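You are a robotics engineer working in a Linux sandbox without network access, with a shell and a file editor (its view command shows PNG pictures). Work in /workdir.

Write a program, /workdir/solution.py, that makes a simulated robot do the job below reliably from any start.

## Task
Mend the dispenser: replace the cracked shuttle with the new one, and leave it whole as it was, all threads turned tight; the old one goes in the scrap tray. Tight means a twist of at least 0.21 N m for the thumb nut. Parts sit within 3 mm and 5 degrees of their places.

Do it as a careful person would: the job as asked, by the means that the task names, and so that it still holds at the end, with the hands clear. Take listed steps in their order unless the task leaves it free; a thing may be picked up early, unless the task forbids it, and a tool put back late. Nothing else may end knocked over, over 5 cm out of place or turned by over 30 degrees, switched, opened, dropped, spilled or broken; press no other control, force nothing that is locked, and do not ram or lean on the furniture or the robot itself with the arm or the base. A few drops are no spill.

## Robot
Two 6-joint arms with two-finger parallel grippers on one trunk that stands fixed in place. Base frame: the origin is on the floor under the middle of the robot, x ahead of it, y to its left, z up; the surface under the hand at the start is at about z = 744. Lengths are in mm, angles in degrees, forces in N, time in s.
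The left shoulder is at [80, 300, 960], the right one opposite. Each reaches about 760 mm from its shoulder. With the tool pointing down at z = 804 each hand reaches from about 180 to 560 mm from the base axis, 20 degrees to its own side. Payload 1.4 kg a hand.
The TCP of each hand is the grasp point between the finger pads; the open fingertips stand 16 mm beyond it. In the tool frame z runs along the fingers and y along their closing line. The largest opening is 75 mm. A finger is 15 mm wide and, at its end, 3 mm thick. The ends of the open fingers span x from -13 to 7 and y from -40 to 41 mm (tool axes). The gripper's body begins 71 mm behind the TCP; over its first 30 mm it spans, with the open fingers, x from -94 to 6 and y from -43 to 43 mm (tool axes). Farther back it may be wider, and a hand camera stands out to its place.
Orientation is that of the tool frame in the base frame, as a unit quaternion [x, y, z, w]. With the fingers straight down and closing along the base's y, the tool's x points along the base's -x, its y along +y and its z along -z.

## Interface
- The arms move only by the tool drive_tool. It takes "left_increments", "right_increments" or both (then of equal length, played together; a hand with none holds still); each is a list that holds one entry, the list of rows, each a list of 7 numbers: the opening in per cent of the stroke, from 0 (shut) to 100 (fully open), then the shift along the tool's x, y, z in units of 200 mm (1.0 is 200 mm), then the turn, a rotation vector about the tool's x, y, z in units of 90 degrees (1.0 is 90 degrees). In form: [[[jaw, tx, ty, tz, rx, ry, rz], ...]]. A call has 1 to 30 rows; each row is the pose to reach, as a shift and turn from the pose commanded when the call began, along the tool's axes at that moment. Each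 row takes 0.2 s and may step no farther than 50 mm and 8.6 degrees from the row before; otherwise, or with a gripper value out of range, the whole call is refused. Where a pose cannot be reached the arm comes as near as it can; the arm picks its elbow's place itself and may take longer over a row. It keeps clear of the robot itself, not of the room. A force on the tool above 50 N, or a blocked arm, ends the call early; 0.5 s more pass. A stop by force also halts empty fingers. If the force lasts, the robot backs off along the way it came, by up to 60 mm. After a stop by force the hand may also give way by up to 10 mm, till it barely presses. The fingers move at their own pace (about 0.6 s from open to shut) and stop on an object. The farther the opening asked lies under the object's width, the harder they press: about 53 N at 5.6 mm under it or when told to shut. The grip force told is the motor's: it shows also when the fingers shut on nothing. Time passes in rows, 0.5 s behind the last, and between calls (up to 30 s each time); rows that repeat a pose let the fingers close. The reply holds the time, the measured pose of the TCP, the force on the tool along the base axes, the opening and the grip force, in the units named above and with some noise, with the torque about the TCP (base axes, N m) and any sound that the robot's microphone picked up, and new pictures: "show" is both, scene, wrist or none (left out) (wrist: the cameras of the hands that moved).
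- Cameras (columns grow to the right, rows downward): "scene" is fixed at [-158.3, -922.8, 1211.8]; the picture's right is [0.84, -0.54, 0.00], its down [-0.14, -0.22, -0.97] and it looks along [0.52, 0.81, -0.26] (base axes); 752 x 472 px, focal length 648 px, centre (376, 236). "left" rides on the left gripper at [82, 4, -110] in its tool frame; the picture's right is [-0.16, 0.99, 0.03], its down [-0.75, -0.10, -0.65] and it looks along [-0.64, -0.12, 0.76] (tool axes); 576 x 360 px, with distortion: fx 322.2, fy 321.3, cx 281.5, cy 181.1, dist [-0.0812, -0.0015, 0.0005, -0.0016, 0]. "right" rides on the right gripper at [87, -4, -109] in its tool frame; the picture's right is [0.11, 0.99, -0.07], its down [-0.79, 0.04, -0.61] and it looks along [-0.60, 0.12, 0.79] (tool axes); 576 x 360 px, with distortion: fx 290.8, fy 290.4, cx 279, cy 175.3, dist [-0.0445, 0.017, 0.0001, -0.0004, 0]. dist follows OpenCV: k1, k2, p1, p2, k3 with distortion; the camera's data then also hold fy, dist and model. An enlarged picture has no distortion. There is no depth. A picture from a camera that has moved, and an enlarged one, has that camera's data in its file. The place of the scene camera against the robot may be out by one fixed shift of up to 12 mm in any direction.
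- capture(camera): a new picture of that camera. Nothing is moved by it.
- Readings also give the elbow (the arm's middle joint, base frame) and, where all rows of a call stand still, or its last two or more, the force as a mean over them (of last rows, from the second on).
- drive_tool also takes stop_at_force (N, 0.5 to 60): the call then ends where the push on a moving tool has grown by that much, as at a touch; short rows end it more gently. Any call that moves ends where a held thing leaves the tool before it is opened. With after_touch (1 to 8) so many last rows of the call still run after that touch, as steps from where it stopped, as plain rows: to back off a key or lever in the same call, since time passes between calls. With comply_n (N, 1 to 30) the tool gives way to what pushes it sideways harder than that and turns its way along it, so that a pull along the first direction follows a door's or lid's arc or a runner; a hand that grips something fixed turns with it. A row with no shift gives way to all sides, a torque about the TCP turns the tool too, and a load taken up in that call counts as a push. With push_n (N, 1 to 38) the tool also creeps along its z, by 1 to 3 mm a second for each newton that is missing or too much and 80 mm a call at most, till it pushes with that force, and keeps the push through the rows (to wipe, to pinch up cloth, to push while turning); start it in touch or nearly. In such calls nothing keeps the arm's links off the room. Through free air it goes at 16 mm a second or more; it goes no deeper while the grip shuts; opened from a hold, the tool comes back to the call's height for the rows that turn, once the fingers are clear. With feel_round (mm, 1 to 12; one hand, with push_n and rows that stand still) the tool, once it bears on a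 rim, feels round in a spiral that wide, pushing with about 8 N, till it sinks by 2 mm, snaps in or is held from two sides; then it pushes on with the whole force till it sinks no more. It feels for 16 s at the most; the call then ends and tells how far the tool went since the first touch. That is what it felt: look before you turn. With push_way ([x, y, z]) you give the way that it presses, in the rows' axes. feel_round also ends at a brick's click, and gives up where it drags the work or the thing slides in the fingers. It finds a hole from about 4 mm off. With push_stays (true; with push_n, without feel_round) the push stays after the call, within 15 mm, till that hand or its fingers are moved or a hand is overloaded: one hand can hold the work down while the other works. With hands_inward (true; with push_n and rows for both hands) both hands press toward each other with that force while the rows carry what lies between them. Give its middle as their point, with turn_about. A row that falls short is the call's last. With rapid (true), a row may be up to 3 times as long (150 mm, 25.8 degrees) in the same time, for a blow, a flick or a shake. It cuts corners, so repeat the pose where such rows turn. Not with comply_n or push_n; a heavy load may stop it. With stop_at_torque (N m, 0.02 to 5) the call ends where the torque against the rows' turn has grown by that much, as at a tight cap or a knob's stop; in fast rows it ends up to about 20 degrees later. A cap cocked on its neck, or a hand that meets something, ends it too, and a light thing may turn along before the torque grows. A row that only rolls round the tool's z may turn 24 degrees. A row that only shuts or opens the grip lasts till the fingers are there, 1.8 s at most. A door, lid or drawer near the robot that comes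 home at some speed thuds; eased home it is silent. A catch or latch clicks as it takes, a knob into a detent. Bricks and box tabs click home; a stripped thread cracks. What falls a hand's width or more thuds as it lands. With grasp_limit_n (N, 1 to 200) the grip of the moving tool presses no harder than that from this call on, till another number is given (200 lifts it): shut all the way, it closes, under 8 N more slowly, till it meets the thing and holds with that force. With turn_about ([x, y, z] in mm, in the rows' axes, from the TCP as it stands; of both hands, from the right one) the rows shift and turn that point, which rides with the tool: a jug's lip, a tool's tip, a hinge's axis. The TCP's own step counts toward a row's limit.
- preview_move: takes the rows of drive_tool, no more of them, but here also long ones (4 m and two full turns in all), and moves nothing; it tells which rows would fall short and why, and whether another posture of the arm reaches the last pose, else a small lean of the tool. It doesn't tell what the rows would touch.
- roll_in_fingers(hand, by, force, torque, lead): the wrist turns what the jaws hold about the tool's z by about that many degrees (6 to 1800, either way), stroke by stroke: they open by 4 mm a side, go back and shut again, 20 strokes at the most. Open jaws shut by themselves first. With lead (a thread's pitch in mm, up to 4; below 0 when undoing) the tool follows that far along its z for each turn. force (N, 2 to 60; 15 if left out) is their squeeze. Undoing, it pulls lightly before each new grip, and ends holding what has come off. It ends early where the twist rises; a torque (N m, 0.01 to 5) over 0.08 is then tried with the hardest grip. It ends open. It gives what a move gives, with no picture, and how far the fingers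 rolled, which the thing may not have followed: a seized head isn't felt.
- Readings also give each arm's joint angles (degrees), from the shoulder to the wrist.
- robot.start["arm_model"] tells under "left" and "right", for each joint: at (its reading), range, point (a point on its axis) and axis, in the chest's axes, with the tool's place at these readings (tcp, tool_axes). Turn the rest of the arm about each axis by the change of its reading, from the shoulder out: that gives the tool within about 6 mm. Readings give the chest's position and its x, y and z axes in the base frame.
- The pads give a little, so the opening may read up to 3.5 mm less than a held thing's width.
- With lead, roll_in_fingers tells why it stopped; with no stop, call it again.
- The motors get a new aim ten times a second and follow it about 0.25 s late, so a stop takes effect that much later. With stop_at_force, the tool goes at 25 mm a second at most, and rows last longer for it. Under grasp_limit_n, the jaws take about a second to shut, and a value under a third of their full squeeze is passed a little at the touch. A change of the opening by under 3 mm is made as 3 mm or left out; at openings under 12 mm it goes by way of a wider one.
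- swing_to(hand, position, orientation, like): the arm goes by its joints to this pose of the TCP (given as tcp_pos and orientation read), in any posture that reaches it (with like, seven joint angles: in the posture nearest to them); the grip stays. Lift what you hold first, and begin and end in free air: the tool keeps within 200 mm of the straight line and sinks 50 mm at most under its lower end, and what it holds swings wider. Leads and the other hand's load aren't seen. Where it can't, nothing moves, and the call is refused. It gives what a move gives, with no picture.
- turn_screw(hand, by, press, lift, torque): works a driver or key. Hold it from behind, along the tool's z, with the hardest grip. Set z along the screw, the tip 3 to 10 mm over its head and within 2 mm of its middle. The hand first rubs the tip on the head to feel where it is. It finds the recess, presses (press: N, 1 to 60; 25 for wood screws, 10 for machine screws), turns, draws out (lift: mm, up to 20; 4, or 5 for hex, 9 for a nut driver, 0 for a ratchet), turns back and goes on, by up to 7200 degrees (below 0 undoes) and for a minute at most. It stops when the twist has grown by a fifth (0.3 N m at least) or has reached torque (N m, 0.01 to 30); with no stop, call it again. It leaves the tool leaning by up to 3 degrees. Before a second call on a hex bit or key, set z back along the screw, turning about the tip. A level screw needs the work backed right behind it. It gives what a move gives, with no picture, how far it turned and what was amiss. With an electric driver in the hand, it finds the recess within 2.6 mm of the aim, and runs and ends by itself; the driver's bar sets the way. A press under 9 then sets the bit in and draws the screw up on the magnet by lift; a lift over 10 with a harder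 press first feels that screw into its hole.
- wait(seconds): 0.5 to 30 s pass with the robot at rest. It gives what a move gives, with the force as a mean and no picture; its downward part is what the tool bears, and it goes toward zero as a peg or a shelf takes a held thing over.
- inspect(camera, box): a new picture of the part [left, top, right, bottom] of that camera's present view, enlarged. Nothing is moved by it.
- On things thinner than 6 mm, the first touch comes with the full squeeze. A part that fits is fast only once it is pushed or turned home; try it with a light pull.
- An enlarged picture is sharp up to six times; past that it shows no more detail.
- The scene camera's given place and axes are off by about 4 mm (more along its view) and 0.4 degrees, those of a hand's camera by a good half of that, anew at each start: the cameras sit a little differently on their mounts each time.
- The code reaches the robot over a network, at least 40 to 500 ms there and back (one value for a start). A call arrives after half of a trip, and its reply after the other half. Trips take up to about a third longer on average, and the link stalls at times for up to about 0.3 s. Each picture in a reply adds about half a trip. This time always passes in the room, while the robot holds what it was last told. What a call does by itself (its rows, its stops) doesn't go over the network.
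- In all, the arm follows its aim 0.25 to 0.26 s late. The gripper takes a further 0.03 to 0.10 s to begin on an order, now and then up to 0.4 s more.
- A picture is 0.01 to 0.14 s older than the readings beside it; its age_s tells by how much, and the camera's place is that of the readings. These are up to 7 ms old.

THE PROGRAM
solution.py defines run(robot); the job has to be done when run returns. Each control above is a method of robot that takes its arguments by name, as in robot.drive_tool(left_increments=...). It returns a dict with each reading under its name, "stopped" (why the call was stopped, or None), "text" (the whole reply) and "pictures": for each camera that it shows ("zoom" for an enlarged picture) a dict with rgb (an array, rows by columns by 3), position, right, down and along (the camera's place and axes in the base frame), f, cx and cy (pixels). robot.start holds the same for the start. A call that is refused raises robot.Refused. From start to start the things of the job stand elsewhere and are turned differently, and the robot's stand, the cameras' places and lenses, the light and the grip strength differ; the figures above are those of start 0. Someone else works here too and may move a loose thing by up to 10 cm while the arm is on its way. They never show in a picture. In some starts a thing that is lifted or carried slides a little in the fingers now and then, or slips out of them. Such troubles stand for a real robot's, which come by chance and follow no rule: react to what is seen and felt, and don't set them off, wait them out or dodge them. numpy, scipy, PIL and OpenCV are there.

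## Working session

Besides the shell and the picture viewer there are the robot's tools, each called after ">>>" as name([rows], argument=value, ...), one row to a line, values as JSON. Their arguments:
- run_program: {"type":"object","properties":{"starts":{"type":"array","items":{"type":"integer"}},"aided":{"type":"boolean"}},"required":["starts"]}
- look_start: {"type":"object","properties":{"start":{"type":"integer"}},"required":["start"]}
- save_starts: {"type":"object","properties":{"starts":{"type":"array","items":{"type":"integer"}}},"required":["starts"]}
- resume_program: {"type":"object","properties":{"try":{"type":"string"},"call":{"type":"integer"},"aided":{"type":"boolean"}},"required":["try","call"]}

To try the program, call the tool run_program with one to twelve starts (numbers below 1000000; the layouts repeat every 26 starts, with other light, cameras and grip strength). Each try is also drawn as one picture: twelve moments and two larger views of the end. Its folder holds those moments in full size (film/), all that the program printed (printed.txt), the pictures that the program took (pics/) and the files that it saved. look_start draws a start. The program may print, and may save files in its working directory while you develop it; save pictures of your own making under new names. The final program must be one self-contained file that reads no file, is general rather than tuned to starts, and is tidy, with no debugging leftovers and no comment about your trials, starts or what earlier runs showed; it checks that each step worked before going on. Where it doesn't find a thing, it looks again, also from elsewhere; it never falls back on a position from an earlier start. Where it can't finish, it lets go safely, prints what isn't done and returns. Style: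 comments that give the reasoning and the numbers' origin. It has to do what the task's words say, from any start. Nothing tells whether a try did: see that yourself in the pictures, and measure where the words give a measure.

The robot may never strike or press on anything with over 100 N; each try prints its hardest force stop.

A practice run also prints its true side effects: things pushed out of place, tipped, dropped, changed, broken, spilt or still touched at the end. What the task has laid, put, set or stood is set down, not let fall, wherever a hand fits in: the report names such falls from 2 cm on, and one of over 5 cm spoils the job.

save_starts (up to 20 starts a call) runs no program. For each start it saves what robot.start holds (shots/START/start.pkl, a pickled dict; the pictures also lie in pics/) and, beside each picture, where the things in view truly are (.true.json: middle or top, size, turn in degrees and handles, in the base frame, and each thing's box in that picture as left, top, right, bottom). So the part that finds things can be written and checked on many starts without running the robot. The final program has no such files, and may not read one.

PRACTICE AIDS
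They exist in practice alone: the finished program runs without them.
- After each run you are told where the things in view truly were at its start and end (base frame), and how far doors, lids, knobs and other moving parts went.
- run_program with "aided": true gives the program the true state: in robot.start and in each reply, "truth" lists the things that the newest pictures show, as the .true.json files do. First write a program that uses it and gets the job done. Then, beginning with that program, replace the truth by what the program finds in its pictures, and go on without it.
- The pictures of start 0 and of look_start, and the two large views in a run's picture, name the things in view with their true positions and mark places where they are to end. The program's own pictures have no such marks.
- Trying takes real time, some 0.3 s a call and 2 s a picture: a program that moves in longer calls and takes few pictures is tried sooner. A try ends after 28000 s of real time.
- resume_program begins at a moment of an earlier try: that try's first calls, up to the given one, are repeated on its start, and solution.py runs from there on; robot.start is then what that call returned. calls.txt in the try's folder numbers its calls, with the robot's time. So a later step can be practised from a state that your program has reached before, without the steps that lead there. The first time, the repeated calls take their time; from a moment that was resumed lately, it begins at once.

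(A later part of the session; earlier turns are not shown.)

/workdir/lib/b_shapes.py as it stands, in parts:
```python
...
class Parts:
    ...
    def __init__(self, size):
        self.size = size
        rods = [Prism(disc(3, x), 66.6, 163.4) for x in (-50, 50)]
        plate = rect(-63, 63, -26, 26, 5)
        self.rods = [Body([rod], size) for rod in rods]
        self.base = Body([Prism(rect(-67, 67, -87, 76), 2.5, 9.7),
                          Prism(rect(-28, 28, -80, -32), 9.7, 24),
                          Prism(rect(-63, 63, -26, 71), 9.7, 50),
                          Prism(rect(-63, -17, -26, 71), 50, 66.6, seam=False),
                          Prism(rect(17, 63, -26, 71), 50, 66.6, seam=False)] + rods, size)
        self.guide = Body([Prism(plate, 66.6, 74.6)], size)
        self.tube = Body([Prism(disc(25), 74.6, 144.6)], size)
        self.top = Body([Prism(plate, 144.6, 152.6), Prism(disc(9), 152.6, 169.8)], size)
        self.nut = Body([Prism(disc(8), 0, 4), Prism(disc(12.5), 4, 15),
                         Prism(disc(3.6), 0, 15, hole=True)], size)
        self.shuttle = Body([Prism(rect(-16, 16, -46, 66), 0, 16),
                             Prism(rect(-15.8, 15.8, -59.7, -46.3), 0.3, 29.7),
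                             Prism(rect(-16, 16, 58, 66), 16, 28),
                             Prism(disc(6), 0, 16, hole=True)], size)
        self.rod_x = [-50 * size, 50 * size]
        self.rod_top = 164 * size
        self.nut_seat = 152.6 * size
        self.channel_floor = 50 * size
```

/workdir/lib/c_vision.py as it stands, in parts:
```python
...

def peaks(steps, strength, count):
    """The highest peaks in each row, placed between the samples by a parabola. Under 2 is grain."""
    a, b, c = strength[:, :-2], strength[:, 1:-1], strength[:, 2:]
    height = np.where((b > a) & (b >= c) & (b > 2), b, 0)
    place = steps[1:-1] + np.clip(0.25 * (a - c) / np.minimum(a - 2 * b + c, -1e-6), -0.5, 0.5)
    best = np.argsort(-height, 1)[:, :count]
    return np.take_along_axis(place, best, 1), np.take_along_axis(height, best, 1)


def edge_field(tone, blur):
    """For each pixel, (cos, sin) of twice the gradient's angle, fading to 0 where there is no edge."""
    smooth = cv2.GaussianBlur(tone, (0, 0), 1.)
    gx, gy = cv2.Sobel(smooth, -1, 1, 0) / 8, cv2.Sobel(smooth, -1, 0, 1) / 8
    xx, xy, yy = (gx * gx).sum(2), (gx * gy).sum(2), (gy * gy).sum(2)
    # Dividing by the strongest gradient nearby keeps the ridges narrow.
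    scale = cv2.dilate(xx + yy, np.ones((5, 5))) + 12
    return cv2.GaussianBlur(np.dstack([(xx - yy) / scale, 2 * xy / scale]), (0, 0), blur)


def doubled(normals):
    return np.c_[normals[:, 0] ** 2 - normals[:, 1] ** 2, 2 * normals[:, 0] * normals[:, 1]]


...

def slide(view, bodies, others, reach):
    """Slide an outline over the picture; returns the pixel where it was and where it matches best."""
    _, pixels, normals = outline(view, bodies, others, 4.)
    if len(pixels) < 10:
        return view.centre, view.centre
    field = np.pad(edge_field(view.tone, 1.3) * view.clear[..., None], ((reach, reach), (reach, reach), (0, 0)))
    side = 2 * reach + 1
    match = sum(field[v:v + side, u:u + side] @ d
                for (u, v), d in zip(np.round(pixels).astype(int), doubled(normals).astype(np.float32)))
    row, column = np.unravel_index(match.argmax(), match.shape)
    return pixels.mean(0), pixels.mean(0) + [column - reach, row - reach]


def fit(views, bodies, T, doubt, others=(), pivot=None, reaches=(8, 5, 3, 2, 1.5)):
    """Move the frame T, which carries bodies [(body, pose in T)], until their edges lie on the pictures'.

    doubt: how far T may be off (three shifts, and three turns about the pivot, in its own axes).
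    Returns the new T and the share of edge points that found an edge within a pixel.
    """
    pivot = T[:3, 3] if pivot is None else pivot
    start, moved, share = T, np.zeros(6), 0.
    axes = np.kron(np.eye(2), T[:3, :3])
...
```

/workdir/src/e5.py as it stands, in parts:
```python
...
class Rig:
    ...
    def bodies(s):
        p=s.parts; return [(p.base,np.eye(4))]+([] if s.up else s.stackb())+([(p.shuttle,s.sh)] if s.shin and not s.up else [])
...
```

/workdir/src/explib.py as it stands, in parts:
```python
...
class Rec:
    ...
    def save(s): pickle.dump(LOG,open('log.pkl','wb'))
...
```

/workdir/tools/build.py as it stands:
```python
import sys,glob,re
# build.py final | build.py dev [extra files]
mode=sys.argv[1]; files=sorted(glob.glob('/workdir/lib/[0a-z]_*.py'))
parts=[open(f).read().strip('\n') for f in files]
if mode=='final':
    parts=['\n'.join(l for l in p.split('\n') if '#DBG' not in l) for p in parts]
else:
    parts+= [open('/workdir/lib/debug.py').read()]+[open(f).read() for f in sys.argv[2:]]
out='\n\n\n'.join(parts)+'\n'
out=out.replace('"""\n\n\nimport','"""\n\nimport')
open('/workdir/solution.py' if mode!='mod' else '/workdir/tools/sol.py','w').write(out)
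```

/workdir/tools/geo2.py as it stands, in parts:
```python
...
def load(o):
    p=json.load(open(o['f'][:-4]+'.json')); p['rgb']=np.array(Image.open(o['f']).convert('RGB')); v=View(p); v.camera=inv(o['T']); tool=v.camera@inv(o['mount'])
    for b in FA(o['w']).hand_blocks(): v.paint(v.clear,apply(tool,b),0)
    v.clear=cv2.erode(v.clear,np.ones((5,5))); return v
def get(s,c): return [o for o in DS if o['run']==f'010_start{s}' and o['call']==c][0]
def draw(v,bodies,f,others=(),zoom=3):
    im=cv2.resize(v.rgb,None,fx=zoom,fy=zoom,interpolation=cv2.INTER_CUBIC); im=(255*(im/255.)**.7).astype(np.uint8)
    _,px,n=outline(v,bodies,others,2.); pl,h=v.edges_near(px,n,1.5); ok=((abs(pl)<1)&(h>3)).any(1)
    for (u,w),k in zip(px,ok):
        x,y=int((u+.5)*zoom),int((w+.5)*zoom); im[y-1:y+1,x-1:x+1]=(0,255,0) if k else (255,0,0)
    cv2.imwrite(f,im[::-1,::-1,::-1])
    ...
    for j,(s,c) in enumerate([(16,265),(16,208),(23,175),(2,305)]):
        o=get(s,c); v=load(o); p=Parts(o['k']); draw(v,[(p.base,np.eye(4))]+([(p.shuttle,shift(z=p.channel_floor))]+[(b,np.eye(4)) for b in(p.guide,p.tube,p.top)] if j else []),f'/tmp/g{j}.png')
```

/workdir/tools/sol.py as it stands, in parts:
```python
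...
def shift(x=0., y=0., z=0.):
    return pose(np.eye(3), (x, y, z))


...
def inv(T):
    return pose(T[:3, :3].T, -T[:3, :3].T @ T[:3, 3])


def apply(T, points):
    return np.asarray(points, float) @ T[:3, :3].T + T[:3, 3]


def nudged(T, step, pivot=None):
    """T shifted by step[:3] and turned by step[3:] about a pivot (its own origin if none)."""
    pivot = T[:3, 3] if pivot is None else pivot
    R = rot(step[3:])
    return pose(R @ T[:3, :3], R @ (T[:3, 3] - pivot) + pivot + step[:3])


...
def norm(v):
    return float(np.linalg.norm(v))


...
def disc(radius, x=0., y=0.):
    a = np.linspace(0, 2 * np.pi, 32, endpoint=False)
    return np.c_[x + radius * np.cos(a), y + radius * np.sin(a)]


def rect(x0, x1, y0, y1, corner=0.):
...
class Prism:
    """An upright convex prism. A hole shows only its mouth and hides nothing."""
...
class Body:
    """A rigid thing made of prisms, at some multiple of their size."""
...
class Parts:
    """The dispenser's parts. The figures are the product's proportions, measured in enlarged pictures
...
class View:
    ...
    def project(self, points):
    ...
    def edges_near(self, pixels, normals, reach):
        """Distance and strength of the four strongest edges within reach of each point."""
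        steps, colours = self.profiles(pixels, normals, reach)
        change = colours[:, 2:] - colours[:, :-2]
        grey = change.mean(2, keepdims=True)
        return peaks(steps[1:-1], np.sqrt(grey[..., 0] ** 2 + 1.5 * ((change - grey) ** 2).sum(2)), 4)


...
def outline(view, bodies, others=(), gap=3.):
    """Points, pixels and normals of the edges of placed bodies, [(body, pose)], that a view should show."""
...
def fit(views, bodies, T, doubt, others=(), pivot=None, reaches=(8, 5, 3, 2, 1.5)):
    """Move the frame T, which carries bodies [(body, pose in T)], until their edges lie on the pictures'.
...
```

View /tmp/m.jpg

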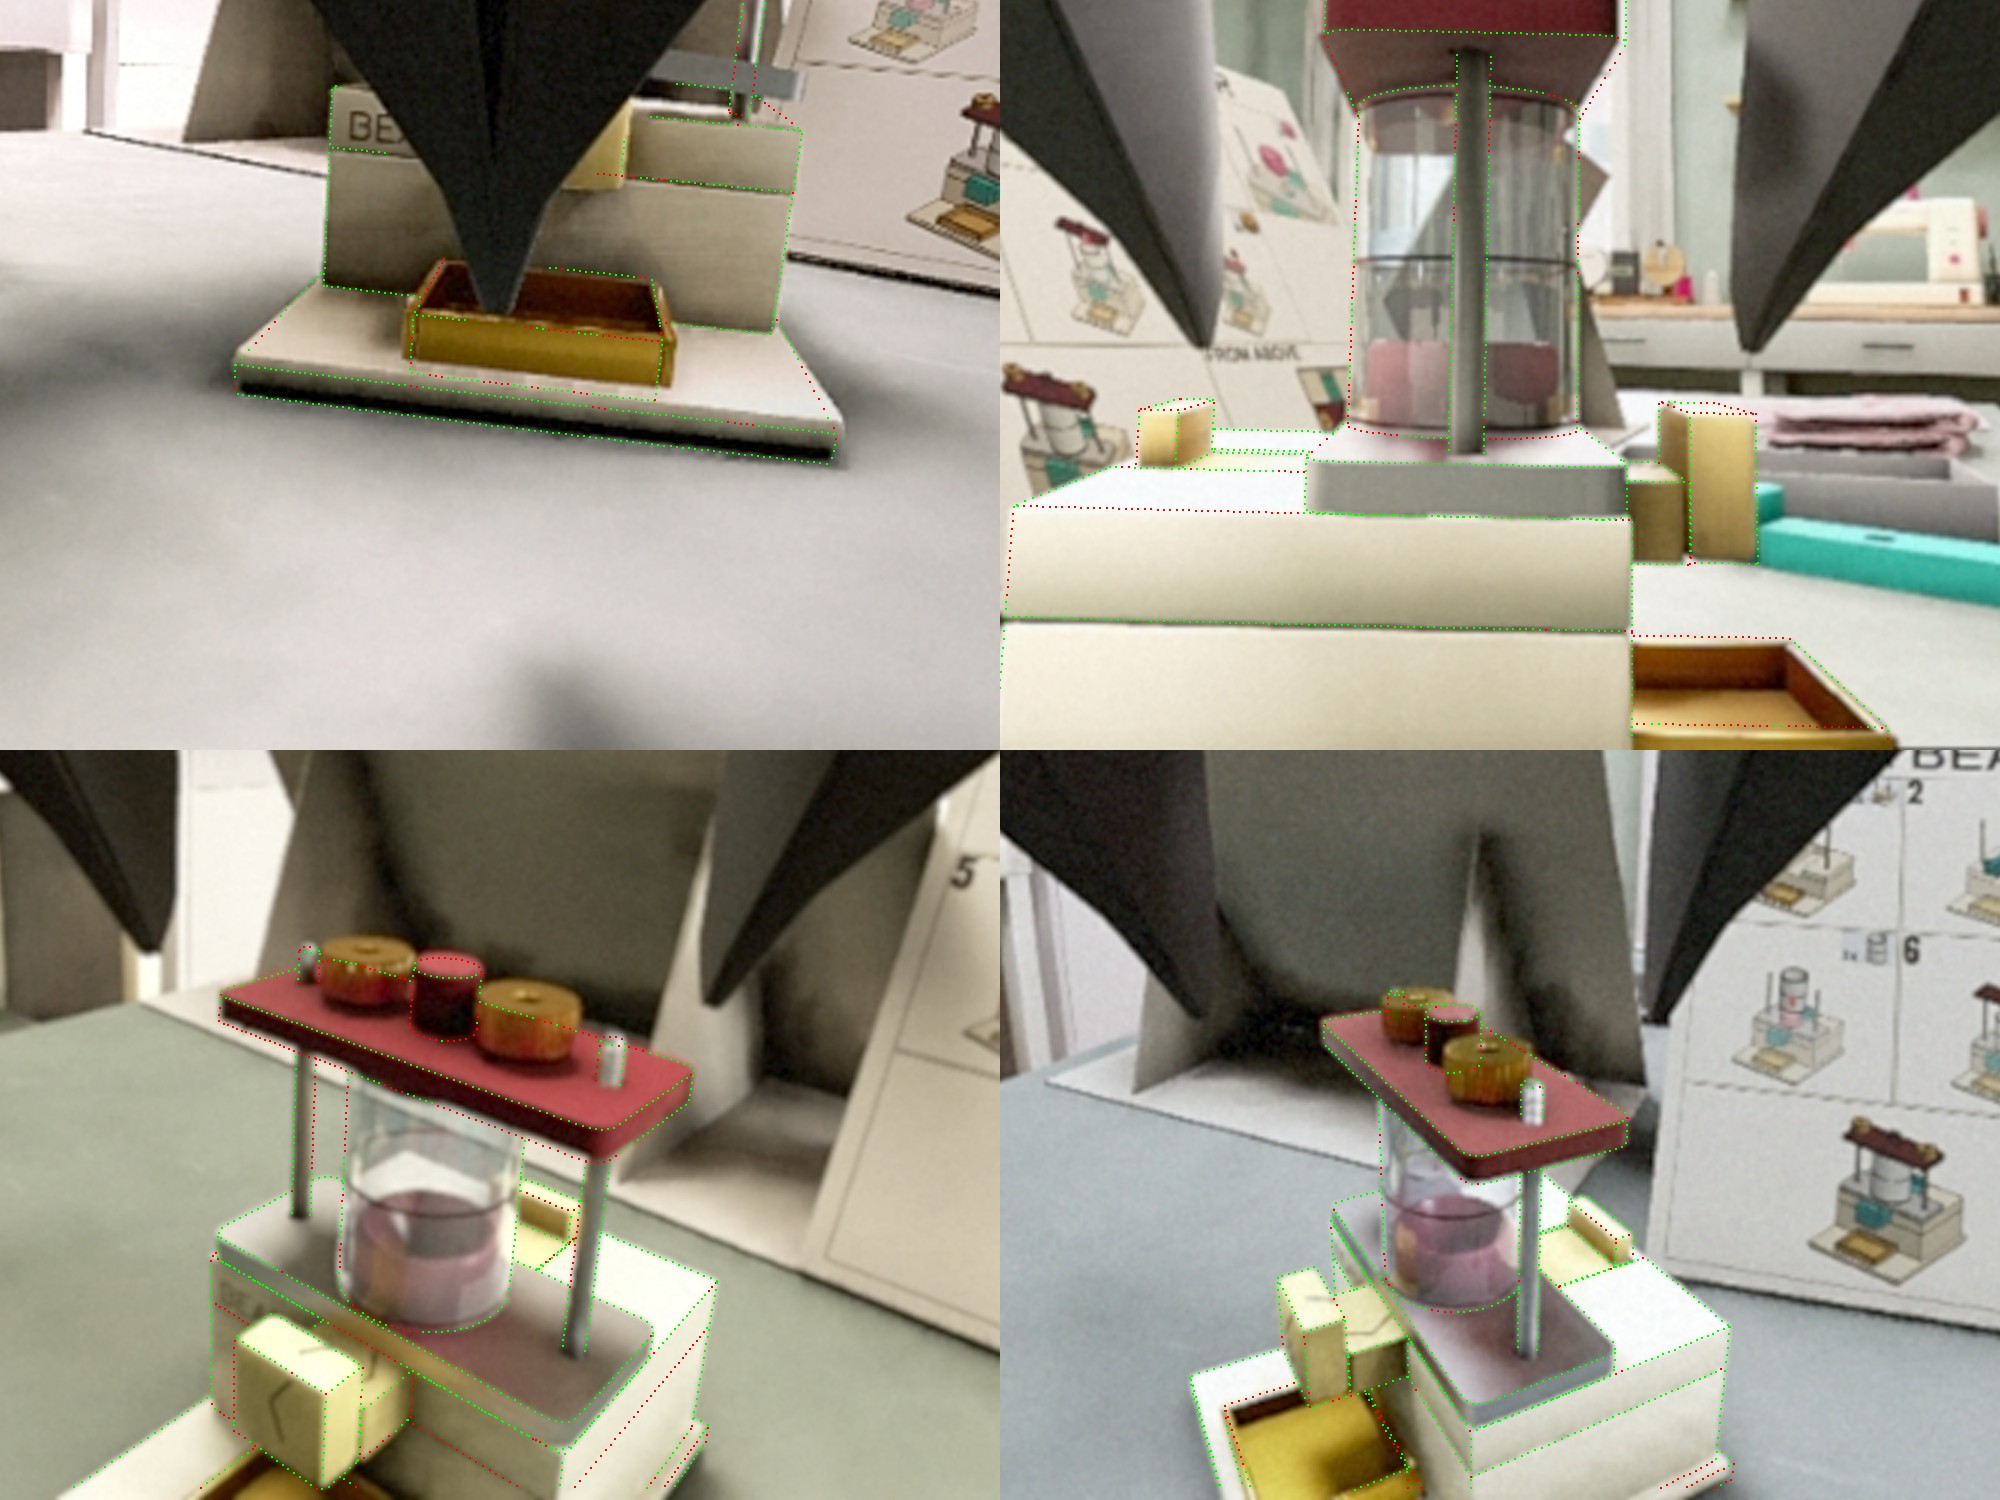

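```bash
cd /workdir && cat > tools/geo3.py <<'E'
from geo2 import *
G=dict(fx=67,fy0=-87,fy1=76,fz0=3,fz1=10,cx=31,cy0=-75,cy1=-27,cz=22,bx=63,by0=-26,by1=71,bz=50,bt=66.6,ch=16.8,rod=3,rt=163.6,px=63,py=26,pr=5,gz=74.6,tr=25,t0=144.6,t1=152.6,kr=9,kz=169.8,sw=16,sk0=-59.7,sk1=-46.3,skz=29.7,skw=15.8,sr0=58,sr1=66,srz=28,sz=16)
def model(g,cup=(0,0)):
    P=rect(-g['px'],g['px'],-g['py'],g['py'],g['pr'])
    base=[Prism(rect(-g['fx'],g['fx'],g['fy0'],g['fy1']),g['fz0'],g['fz1']),Prism(rect(-g['cx'],g['cx'],g['cy0'],g['cy1']),g['fz1'],g['cz']),Prism(rect(-g['bx'],g['bx'],g['by0'],g['by1']),g['fz1'],g['bz']),
      Prism(rect(-g['bx'],-g['ch'],g['by0'],g['by1']),g['bz'],g['bt'],seam=False),Prism(rect(g['ch'],g['bx'],g['by0'],g['by1']),g['bz'],g['bt'],seam=False)]+[Prism(disc(g['rod'],x),g['bt'],g['rt']) for x in(-50,50)]
    st=[Prism(P,g['bt'],g['gz']),Prism(disc(g['tr']),g['gz'],g['t0']),Prism(P,g['t0'],g['t1']),Prism(disc(g['kr']),g['t1'],g['kz'])]
    sh=[Prism(rect(-g['sw'],g['sw'],-46,g['sr1']),50,50+g['sz']),Prism(rect(-g['skw'],g['skw'],g['sk0'],g['sk1']),50.3,50+g['skz']),Prism(rect(-g['sw'],g['sw'],g['sr0'],g['sr1']),50+g['sz'],50+g['srz'])]
    return base,st,sh
sel={16:[4,6,8,12,106,197,199,201,208,210,212,248,265,231],2:[4,8,12,189,301,303,305,312,314,316],23:[4,6,8,12,171,173,175,182,184,186,226,242,205]}
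V=[]
for s,cs in sel.items():
    for c in cs:
        o=get(s,c); up=c>{16:215,2:318,23:189}[s]; p=Parts(o['k']); xs=[-50,50] if c<20 else [-28,50] if c<{16:150,2:250,23:150}[s] else [-28,28]
        V.append([load(o),o['k'],up,[(p.nut,shift(x*o['k'],0,p.nut_seat)) for x in xs]+([(b,shift(z=17)) for b in(p.guide,p.tube,p.top)] if up else []),(s,c)])
def body(g,k,up): b,st,sh=model(g); return Body(b+sh+([] if up else st),k)
g=dict(G); keys=list(g); g0=np.array(list(G.values())); pri=np.array([.05 if q in('px','t1') else 3. for q in keys])
for reach in (6,5,4,3,2,2,1.5,1.5):
    H=np.diag(1/pri**2); bb=(g0-np.array(list(g.values())))/pri**2; sh=[]
    Ms={up:[body({**g,q:g[q]+.1},1,up) for q in keys] for up in(0,1)}
    for v,k,up,oth,_ in V:
        B=body(g,k,up); T,share=fit([v],[(B,np.eye(4))],np.eye(4),[5,5,5,2,2,2],oth,np.array([0,0,80.]),(reach*1.5,reach,reach)); v.camera=inv(T)@v.camera; sh.append(share)
        pts,px,n=outline(v,[(B,np.eye(4))],oth)
        t=np.clip(((pts[:,None]-B.starts)*B.spans).sum(2)/(B.spans**2).sum(1),0,1); e=np.linalg.norm(pts[:,None]-B.starts-t[...,None]*B.spans,axis=2).argmin(1); t=t[np.arange(len(e)),e][:,None]
        J=np.stack([((v.project(k*(m.starts[e]+t*m.spans[e]))-px)*n).sum(1)*10 for m in Ms[up]],1)
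        rate=np.stack([((v.project(pts+.1*x)-px)*n).sum(1)*10 for x in np.eye(3)],1); Jp=np.c_[rate,np.radians(np.cross(pts-[0,0,80],rate))]
        pl,h=v.edges_near(px,n,reach); w=np.minimum(h,15)*np.exp(-.5*(pl/(reach*.5))**2); W=w.sum(1); r=(w*pl).sum(1)/(W+1e-9); W=W/(W+3)/6/(reach*.4)**2
        A=np.linalg.inv(Jp.T@(Jp*W[:,None])+np.eye(6)*.1); C=J.T@(Jp*W[:,None]); H+=J.T@(J*W[:,None])-C@A@C.T; bb+=J.T@(W*r)-C@A@(Jp.T@(W*r))
    for q,x in zip(keys,np.linalg.solve(H,bb)): g[q]+=x*1.2
    print(reach,np.mean(sh))
print({q:(round(float(x),1),round(float(s),2)) for (q,x),s in zip(g.items(),np.sqrt(np.diag(np.linalg.inv(H))))}); print([(e[4],round(s,2)) for e,s in zip(V,sh)])
for j,key in enumerate([(16,231),(16,208),(23,175),(2,312)]):
    v,k,up,oth,_=[e for e in V if e[4]==key][0]; draw(v,[(body(g,k,up),np.eye(4))],f'/tmp/g{j}.png',oth)
im=Image.new('RGB',(2000,1500))
for j in range(4): im.paste(Image.open(f'/tmp/g{j}.png').crop((400,330,1400,1080)),(1000*(j%2),750*(j//2)))
im.resize((1600,1200)).save('/tmp/m.jpg',quality=90)
E
cd tools && time python3 geo3.py
```

```text
6 0.8084487320359486
5 0.8387321189412673
4 0.8572936330943863
3 0.8682921322808028
2 0.8684783857902272
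2 0.8725060979168855
1.5 0.8748141403534417
1.5 0.8745290472845563
{'fx': (66.7, 0.08), 'fy0': (-86.8, 0.11), 'fy1': (75.4, 0.3), 'fz0': (3.6, 0.1), 'fz1': (9.9, 0.08), 'cx': (27.5, 0.07), 'cy0': (-78.4, 0.12), 'cy1': (-26.5, 0.23), 'cz': (21.6, 0.08), 'bx': (62.7, 0.07), 'by0': (-25.9, 0.05), 'by1': (72.0, 0.08), 'bz': (49.2, 0.07), 'bt': (66.4, 0.06), 'ch': (16.9, 0.1), 'rod': (2.8, 0.02), 'rt': (163.6, 0.18), 'px': (63.0, 0.04), 'py': (26.0, 0.03), 'pr': (5.4, 0.15), 'gz': (74.7, 0.06), 'tr': (24.2, 0.03), 't0': (145.1, 0.06), 't1': (152.6, 0.05), 'kr': (8.7, 0.04), 'kz': (170.1, 0.09), 'sw': (16.1, 0.07), 'sk0': (-59.4, 0.08), 'sk1': (-45.8, 0.09), 'skz': (28.9, 0.08), 'skw': (15.1, 0.07), 'sr0': (58.3, 0.09), 'sr1': (66.0, 0.11), 'srz': (27.0, 0.1), 'sz': (15.8, 0.08)}
[((16, 4), 0.85), ((16, 6), 0.84), ((16, 8), 0.88), ((16, 12), 0.85), ((16, 106), 0.86), ((16, 197), 0.93), ((16, 199), 0.91), ((16, 201), 0.93), ((16, 208), 0.83), ((16, 210), 0.85), ((16, 212), 0.84), ((16, 248), 0.86), ((16, 265), 0.9), ((16, 231), 0.85), ((2, 4), 0.95), ((2, 8), 0.92), ((2, 12), 0.88), ((2, 189), 0.9), ((2, 301), 0.88), ((2, 303), 0.89), ((2, 305), 0.91), ((2, 312), 0.85), ((2, 314), 0.86), ((2, 316), 0.76), ((23, 4), 0.9), ((23, 6), 0.91), ((23, 8), 0.93), ((23, 12), 0.91), ((23, 171), 0.82), ((23, 173), 0.87), ((23, 175), 0.82), ((23, 182), 0.87), ((23, 184), 0.85), ((23, 186), 0.85), ((23, 226), 0.94), ((23, 242), 0.91), ((23, 205), 0.8)]
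real	0m17.255s
user	0m22.493s
sys	0m0.943s
```

View /tmp/m.jpg

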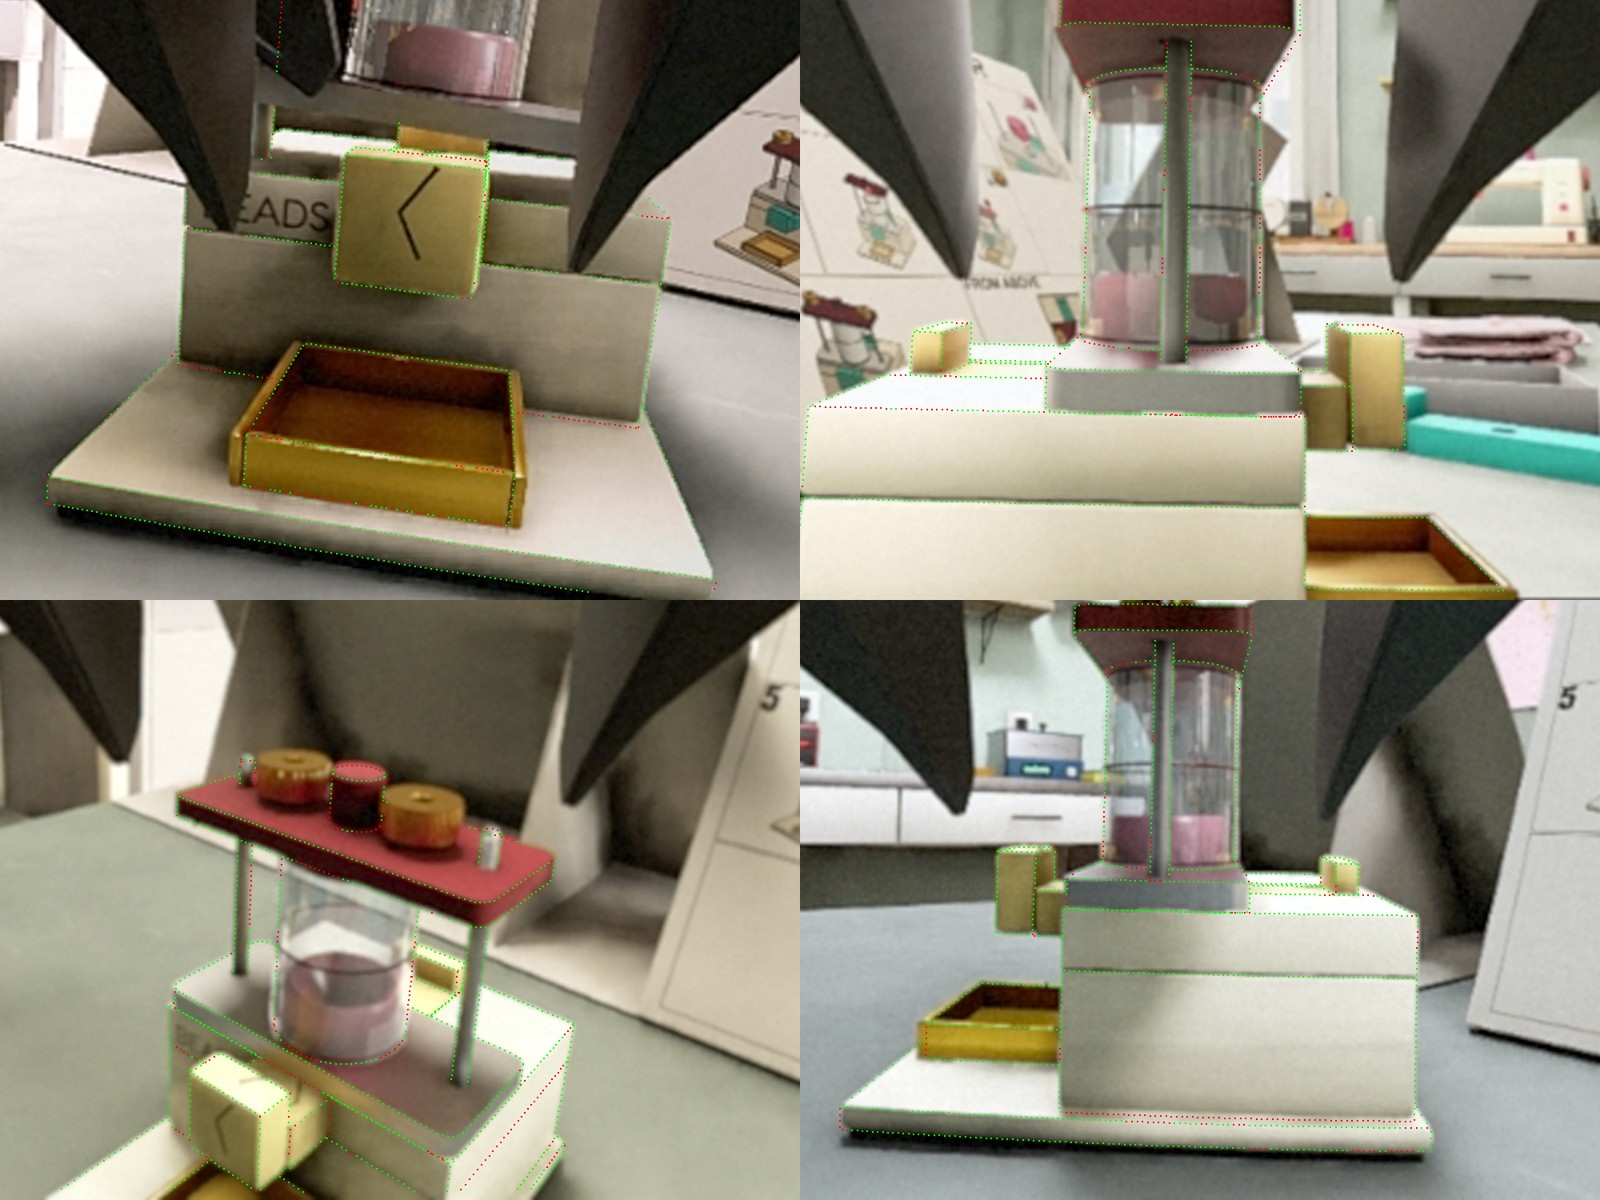

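```bash
cd /workdir && python3 - <<'E'
p='lib/b_shapes.py'; s=open(p).read()
a=s.index("        rods = [Prism(disc(3, x)"); b=s.index("        self.rod_x =")
s=s[:a]+'''        rods = [Prism(disc(2.9, x), 66.5, 163.6) for x in (-50, 50)]
        plate = rect(-63, 63, -26, 26, 5.4)
        self.rods = [Body([rod], size) for rod in rods]
        self.base = Body([Prism(rect(-66.7, 66.7, -86.8, 75.6), 3.5, 9.8),
                          Prism(rect(-29.7, 29.7, -78.4, -26), 9.8, 21.7),
                          Prism(rect(-27.4, 27.4, -76, -27), 9.8, 21.7, hole=True),
                          Prism(rect(-62.8, 62.8, -25.9, 72), 9.8, 49.6),
                          Prism(rect(-62.8, -16.9, -25.9, 72), 49.6, 66.5, seam=False),
                          Prism(rect(16.9, 62.8, -25.9, 72), 49.6, 66.5, seam=False)] + rods, size)
        self.guide = Body([Prism(plate, 66.6, 74.6)], size)
        self.tube = Body([Prism(disc(24.5), 74.6, 144.9)], size)
        self.top = Body([Prism(plate, 144.9, 152.6), Prism(disc(8.8), 152.6, 170.1)], size)
        self.nut = Body([Prism(disc(8), 0, 4), Prism(disc(12.5), 4, 15),
                         Prism(disc(3.6), 0, 15, hole=True)], size)
        self.shuttle = Body([Prism(rect(-16, 16, -46, 66), 0, 15.8),
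                             Prism(rect(-15.6, 15.6, -59.5, -46.2), 0.3, 29.4),
                             Prism(rect(-15.9, 15.9, 58.2, 66), 15.8, 27.5, seam=False),
                             Prism(disc(6), 0, 15.8, hole=True)], size)
'''+s[b:]
open(p,'w').write(s)
p='lib/c_vision.py'; s=open(p).read()
a=s.index("def slide("); b=s.index("def fit(")
s=s[:a]+'''def slide(view, bodies, others, reach):
    """Slide an outline over the picture; returns the shift in space at which it matches best."""
    points, pixels, normals = outline(view, bodies, others, 4.)
    if len(pixels) < 10:
        return np.zeros(3)
    field = np.pad(view.edge_field(), ((reach, reach), (reach, reach), (0, 0)))
    side = 2 * reach + 1
    match = sum(field[v:v + side, u:u + side] @ d
                for (u, v), d in zip(np.round(pixels).astype(int), doubled(normals).astype(np.float32)))
    row, column = np.unravel_index(match.argmax(), match.shape)
    depth = np.median(apply(inv(view.camera), points)[:, 2])
    return view.camera[:3, :2] @ (np.array([column - reach, row - reach]) / view.focal) * depth


'''+s[b:]
a=s.index("def edge_field("); b=s.index("def doubled(")
s=s[:a]+s[b:]
s=s.replace('''

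def peaks(''','''
    def edge_field(self):
        """For each pixel, (cos, sin) of twice the gradient's angle, fading to 0 where there is no edge."""
        smooth = cv2.GaussianBlur(self.tone, (0, 0), 1.)
        gx, gy = cv2.Sobel(smooth, -1, 1, 0) / 8, cv2.Sobel(smooth, -1, 0, 1) / 8
        xx, xy, yy = (gx * gx).sum(2), (gx * gy).sum(2), (gy * gy).sum(2)
        # Dividing by the strongest gradient nearby keeps the ridges narrow.
        scale = self.clear / (cv2.dilate(xx + yy, np.ones((5, 5))) + 12)
        return cv2.GaussianBlur(np.dstack([(xx - yy) * scale, 2 * xy * scale]), (0, 0), 1.3)


def peaks(''',1)
s+='''

def search(views, bodies, T, doubt, others=(), pivot=None, reach=30, scale=1.):
    """fit() from several first guesses, since parallel edges can trap a single one.

    reach: how many pixels the outline may be off in the first view; scale: its enlargement.
    """
    def attempt(guess):
        return fit(views, bodies, guess, doubt, others, pivot, np.array([7, 4, 2.5]) * scale)

    moved = shift(*slide(views[0], [(b, T @ P) for b, P in bodies], others, reach)) @ T
    best = max(attempt(T), attempt(moved), key=lambda found: found[1])
    # The distance is what a picture tells least well.
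    away = 0.02 * (apply(best[0], bodies[0][0].starts.mean(0)) - views[0].camera[:3, 3])
    best = max([best] + [attempt(shift(*sign * away) @ best[0]) for sign in (-1, 1)], key=lambda found: found[1])
    return fit(views, bodies, best[0], doubt, others, pivot, (4 * scale, 2.5 * scale, 2, 1.5))
'''
open(p,'w').write(s)
E
python3 tools/build.py mod; cat > tools/geo4.py <<'E'
from geo2 import *
import time
sel={16:[4,12,106,199,208,212,265,231],2:[8,189,305,312,316,340],23:[6,171,175,182,186,226,205]}
rng=np.random.default_rng(0); tot=[]
for s,cs in sel.items():
    for c in cs:
        o=get(s,c); up=c>{16:215,2:318,23:189}[s]; p=Parts(o['k']); xs=[-50,50] if c<20 else [-28,50] if c<{16:150,2:250,23:150}[s] else [-28,28]
        st=shift(z=17*up); v=load(o); B=[(p.base,np.eye(4)),(p.shuttle,shift(z=p.channel_floor))]; S=[(b,st) for b in(p.guide,p.tube,p.top)]; oth=[(p.nut,st@shift(x*o['k'],0,p.nut_seat)) for x in xs]
        if up: oth+=S
        else: B+=S
        pv=(v.camera@inv(o['mount']))[:3,3]; R=[]; t=time.time()
        for j in range(5):
            T0=nudged(np.eye(4),rng.normal(size=6)*[5,5,3,.7,.7,1.2]*(j>0),pv); T,sh=search([v],B,T0,[6,6,6,1.5,1.5,2],oth,pv); R.append(np.r_[apply(T,pv)-pv,sh])
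        R=np.array(R); b=R[R[:,3].argmax()]; print(s,c,'best',b,'dist',np.linalg.norm(R[:,:3]-b[:3],axis=1),'share',R[:,3],round((time.time()-t)/5,2))
E
cd tools; python3 geo4.py
```

```text
16 4 best [-0.12 -0.03 -0.02  0.87] dist [0.   0.01 0.01 0.05 0.  ] share [0.87 0.86 0.86 0.86 0.86] 0.14
16 12 best [ 0.63 -0.35 -0.84  0.87] dist [0.01 0.   0.02 0.03 0.01] share [0.86 0.87 0.87 0.86 0.87] 0.14
16 106 best [-0.64  0.19  0.41  0.93] dist [0.01 0.01 0.01 0.   0.01] share [0.92 0.92 0.92 0.93 0.92] 0.08
16 199 best [ 0.17  0.14 -0.14  0.92] dist [0.04 0.05 0.04 0.   0.02] share [0.91 0.91 0.91 0.92 0.91] 0.12
16 208 best [-0.12  0.01 -0.28  0.8 ] dist [0.01 0.01 0.01 0.   0.01] share [0.79 0.79 0.8  0.8  0.79] 0.14
16 212 best [-0.11 -0.06  0.73  0.78] dist [0.01 0.01 0.   0.01 0.01] share [0.78 0.78 0.78 0.78 0.78] 0.15
16 265 best [2.77 0.17 8.52 0.93] dist [0.28 0.   0.19 0.26 0.15] share [0.91 0.93 0.92 0.92 0.93] 0.08
16 231 best [ 2.09 -0.99  0.4   0.82] dist [0.02 0.03 0.01 0.   0.02] share [0.81 0.81 0.81 0.82 0.81] 0.11
2 8 best [ 0.13 -0.43  0.18  0.94] dist [0.02 0.02 0.   0.01 0.02] share [0.94 0.94 0.94 0.94 0.94] 0.1
2 189 best [-0.09 -0.12  0.02  0.94] dist [0.01 0.   0.   0.   0.01] share [0.93 0.94 0.93 0.93 0.93] 0.09
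2 305 best [-0.04  0.61 -0.24  0.88] dist [0.01 0.   0.01 0.01 0.01] share [0.87 0.88 0.88 0.87 0.88] 0.12
2 312 best [ 1.49  0.31 -0.16  0.79] dist [0.03 0.   0.03 0.01 0.01] share [0.79 0.79 0.79 0.79 0.79] 0.13
2 316 best [ 0.38  0.03 -0.15  0.77] dist [0.58 0.51 0.   0.   0.63] share [0.71 0.7  0.77 0.77 0.71] 0.15
2 340 best [ 1.53 -0.27  1.79  0.8 ] dist [0.01 1.45 1.41 1.36 0.  ] share [0.8  0.76 0.77 0.76 0.8 ] 0.11
23 6 best [-0.08 -0.33  0.09  0.92] dist [0.   0.01 0.01 0.01 0.01] share [0.92 0.92 0.92 0.92 0.92] 0.1
23 171 best [-0.26  0.68  0.09  0.8 ] dist [0.02 0.02 0.03 0.   0.01] share [0.79 0.8  0.79 0.8  0.79] 0.14
23 175 best [0.21 0.61 0.32 0.78] dist [0.05 0.   0.05 0.05 0.04] share [0.77 0.78 0.77 0.77 0.78] 0.13
23 182 best [ 0.75  0.42 -0.33  0.8 ] dist [0.   0.   0.01 0.01 0.01] share [0.8 0.8 0.8 0.8 0.8] 0.15
23 186 best [-0.04 -0.08  0.1   0.76] dist [0.07 0.06 0.07 0.   0.07] share [0.74 0.73 0.73 0.76 0.74] 0.16
23 226 best [-3.6   5.37 -0.88  0.93] dist [0.03 0.04 0.04 0.   0.07] share [0.92 0.93 0.91 0.93 0.92] 0.09
23 205 best [-0.   -2.15  1.7   0.75] dist [0.03 0.   0.03 0.03 0.03] share [0.74 0.75 0.74 0.74 0.74] 0.1
```

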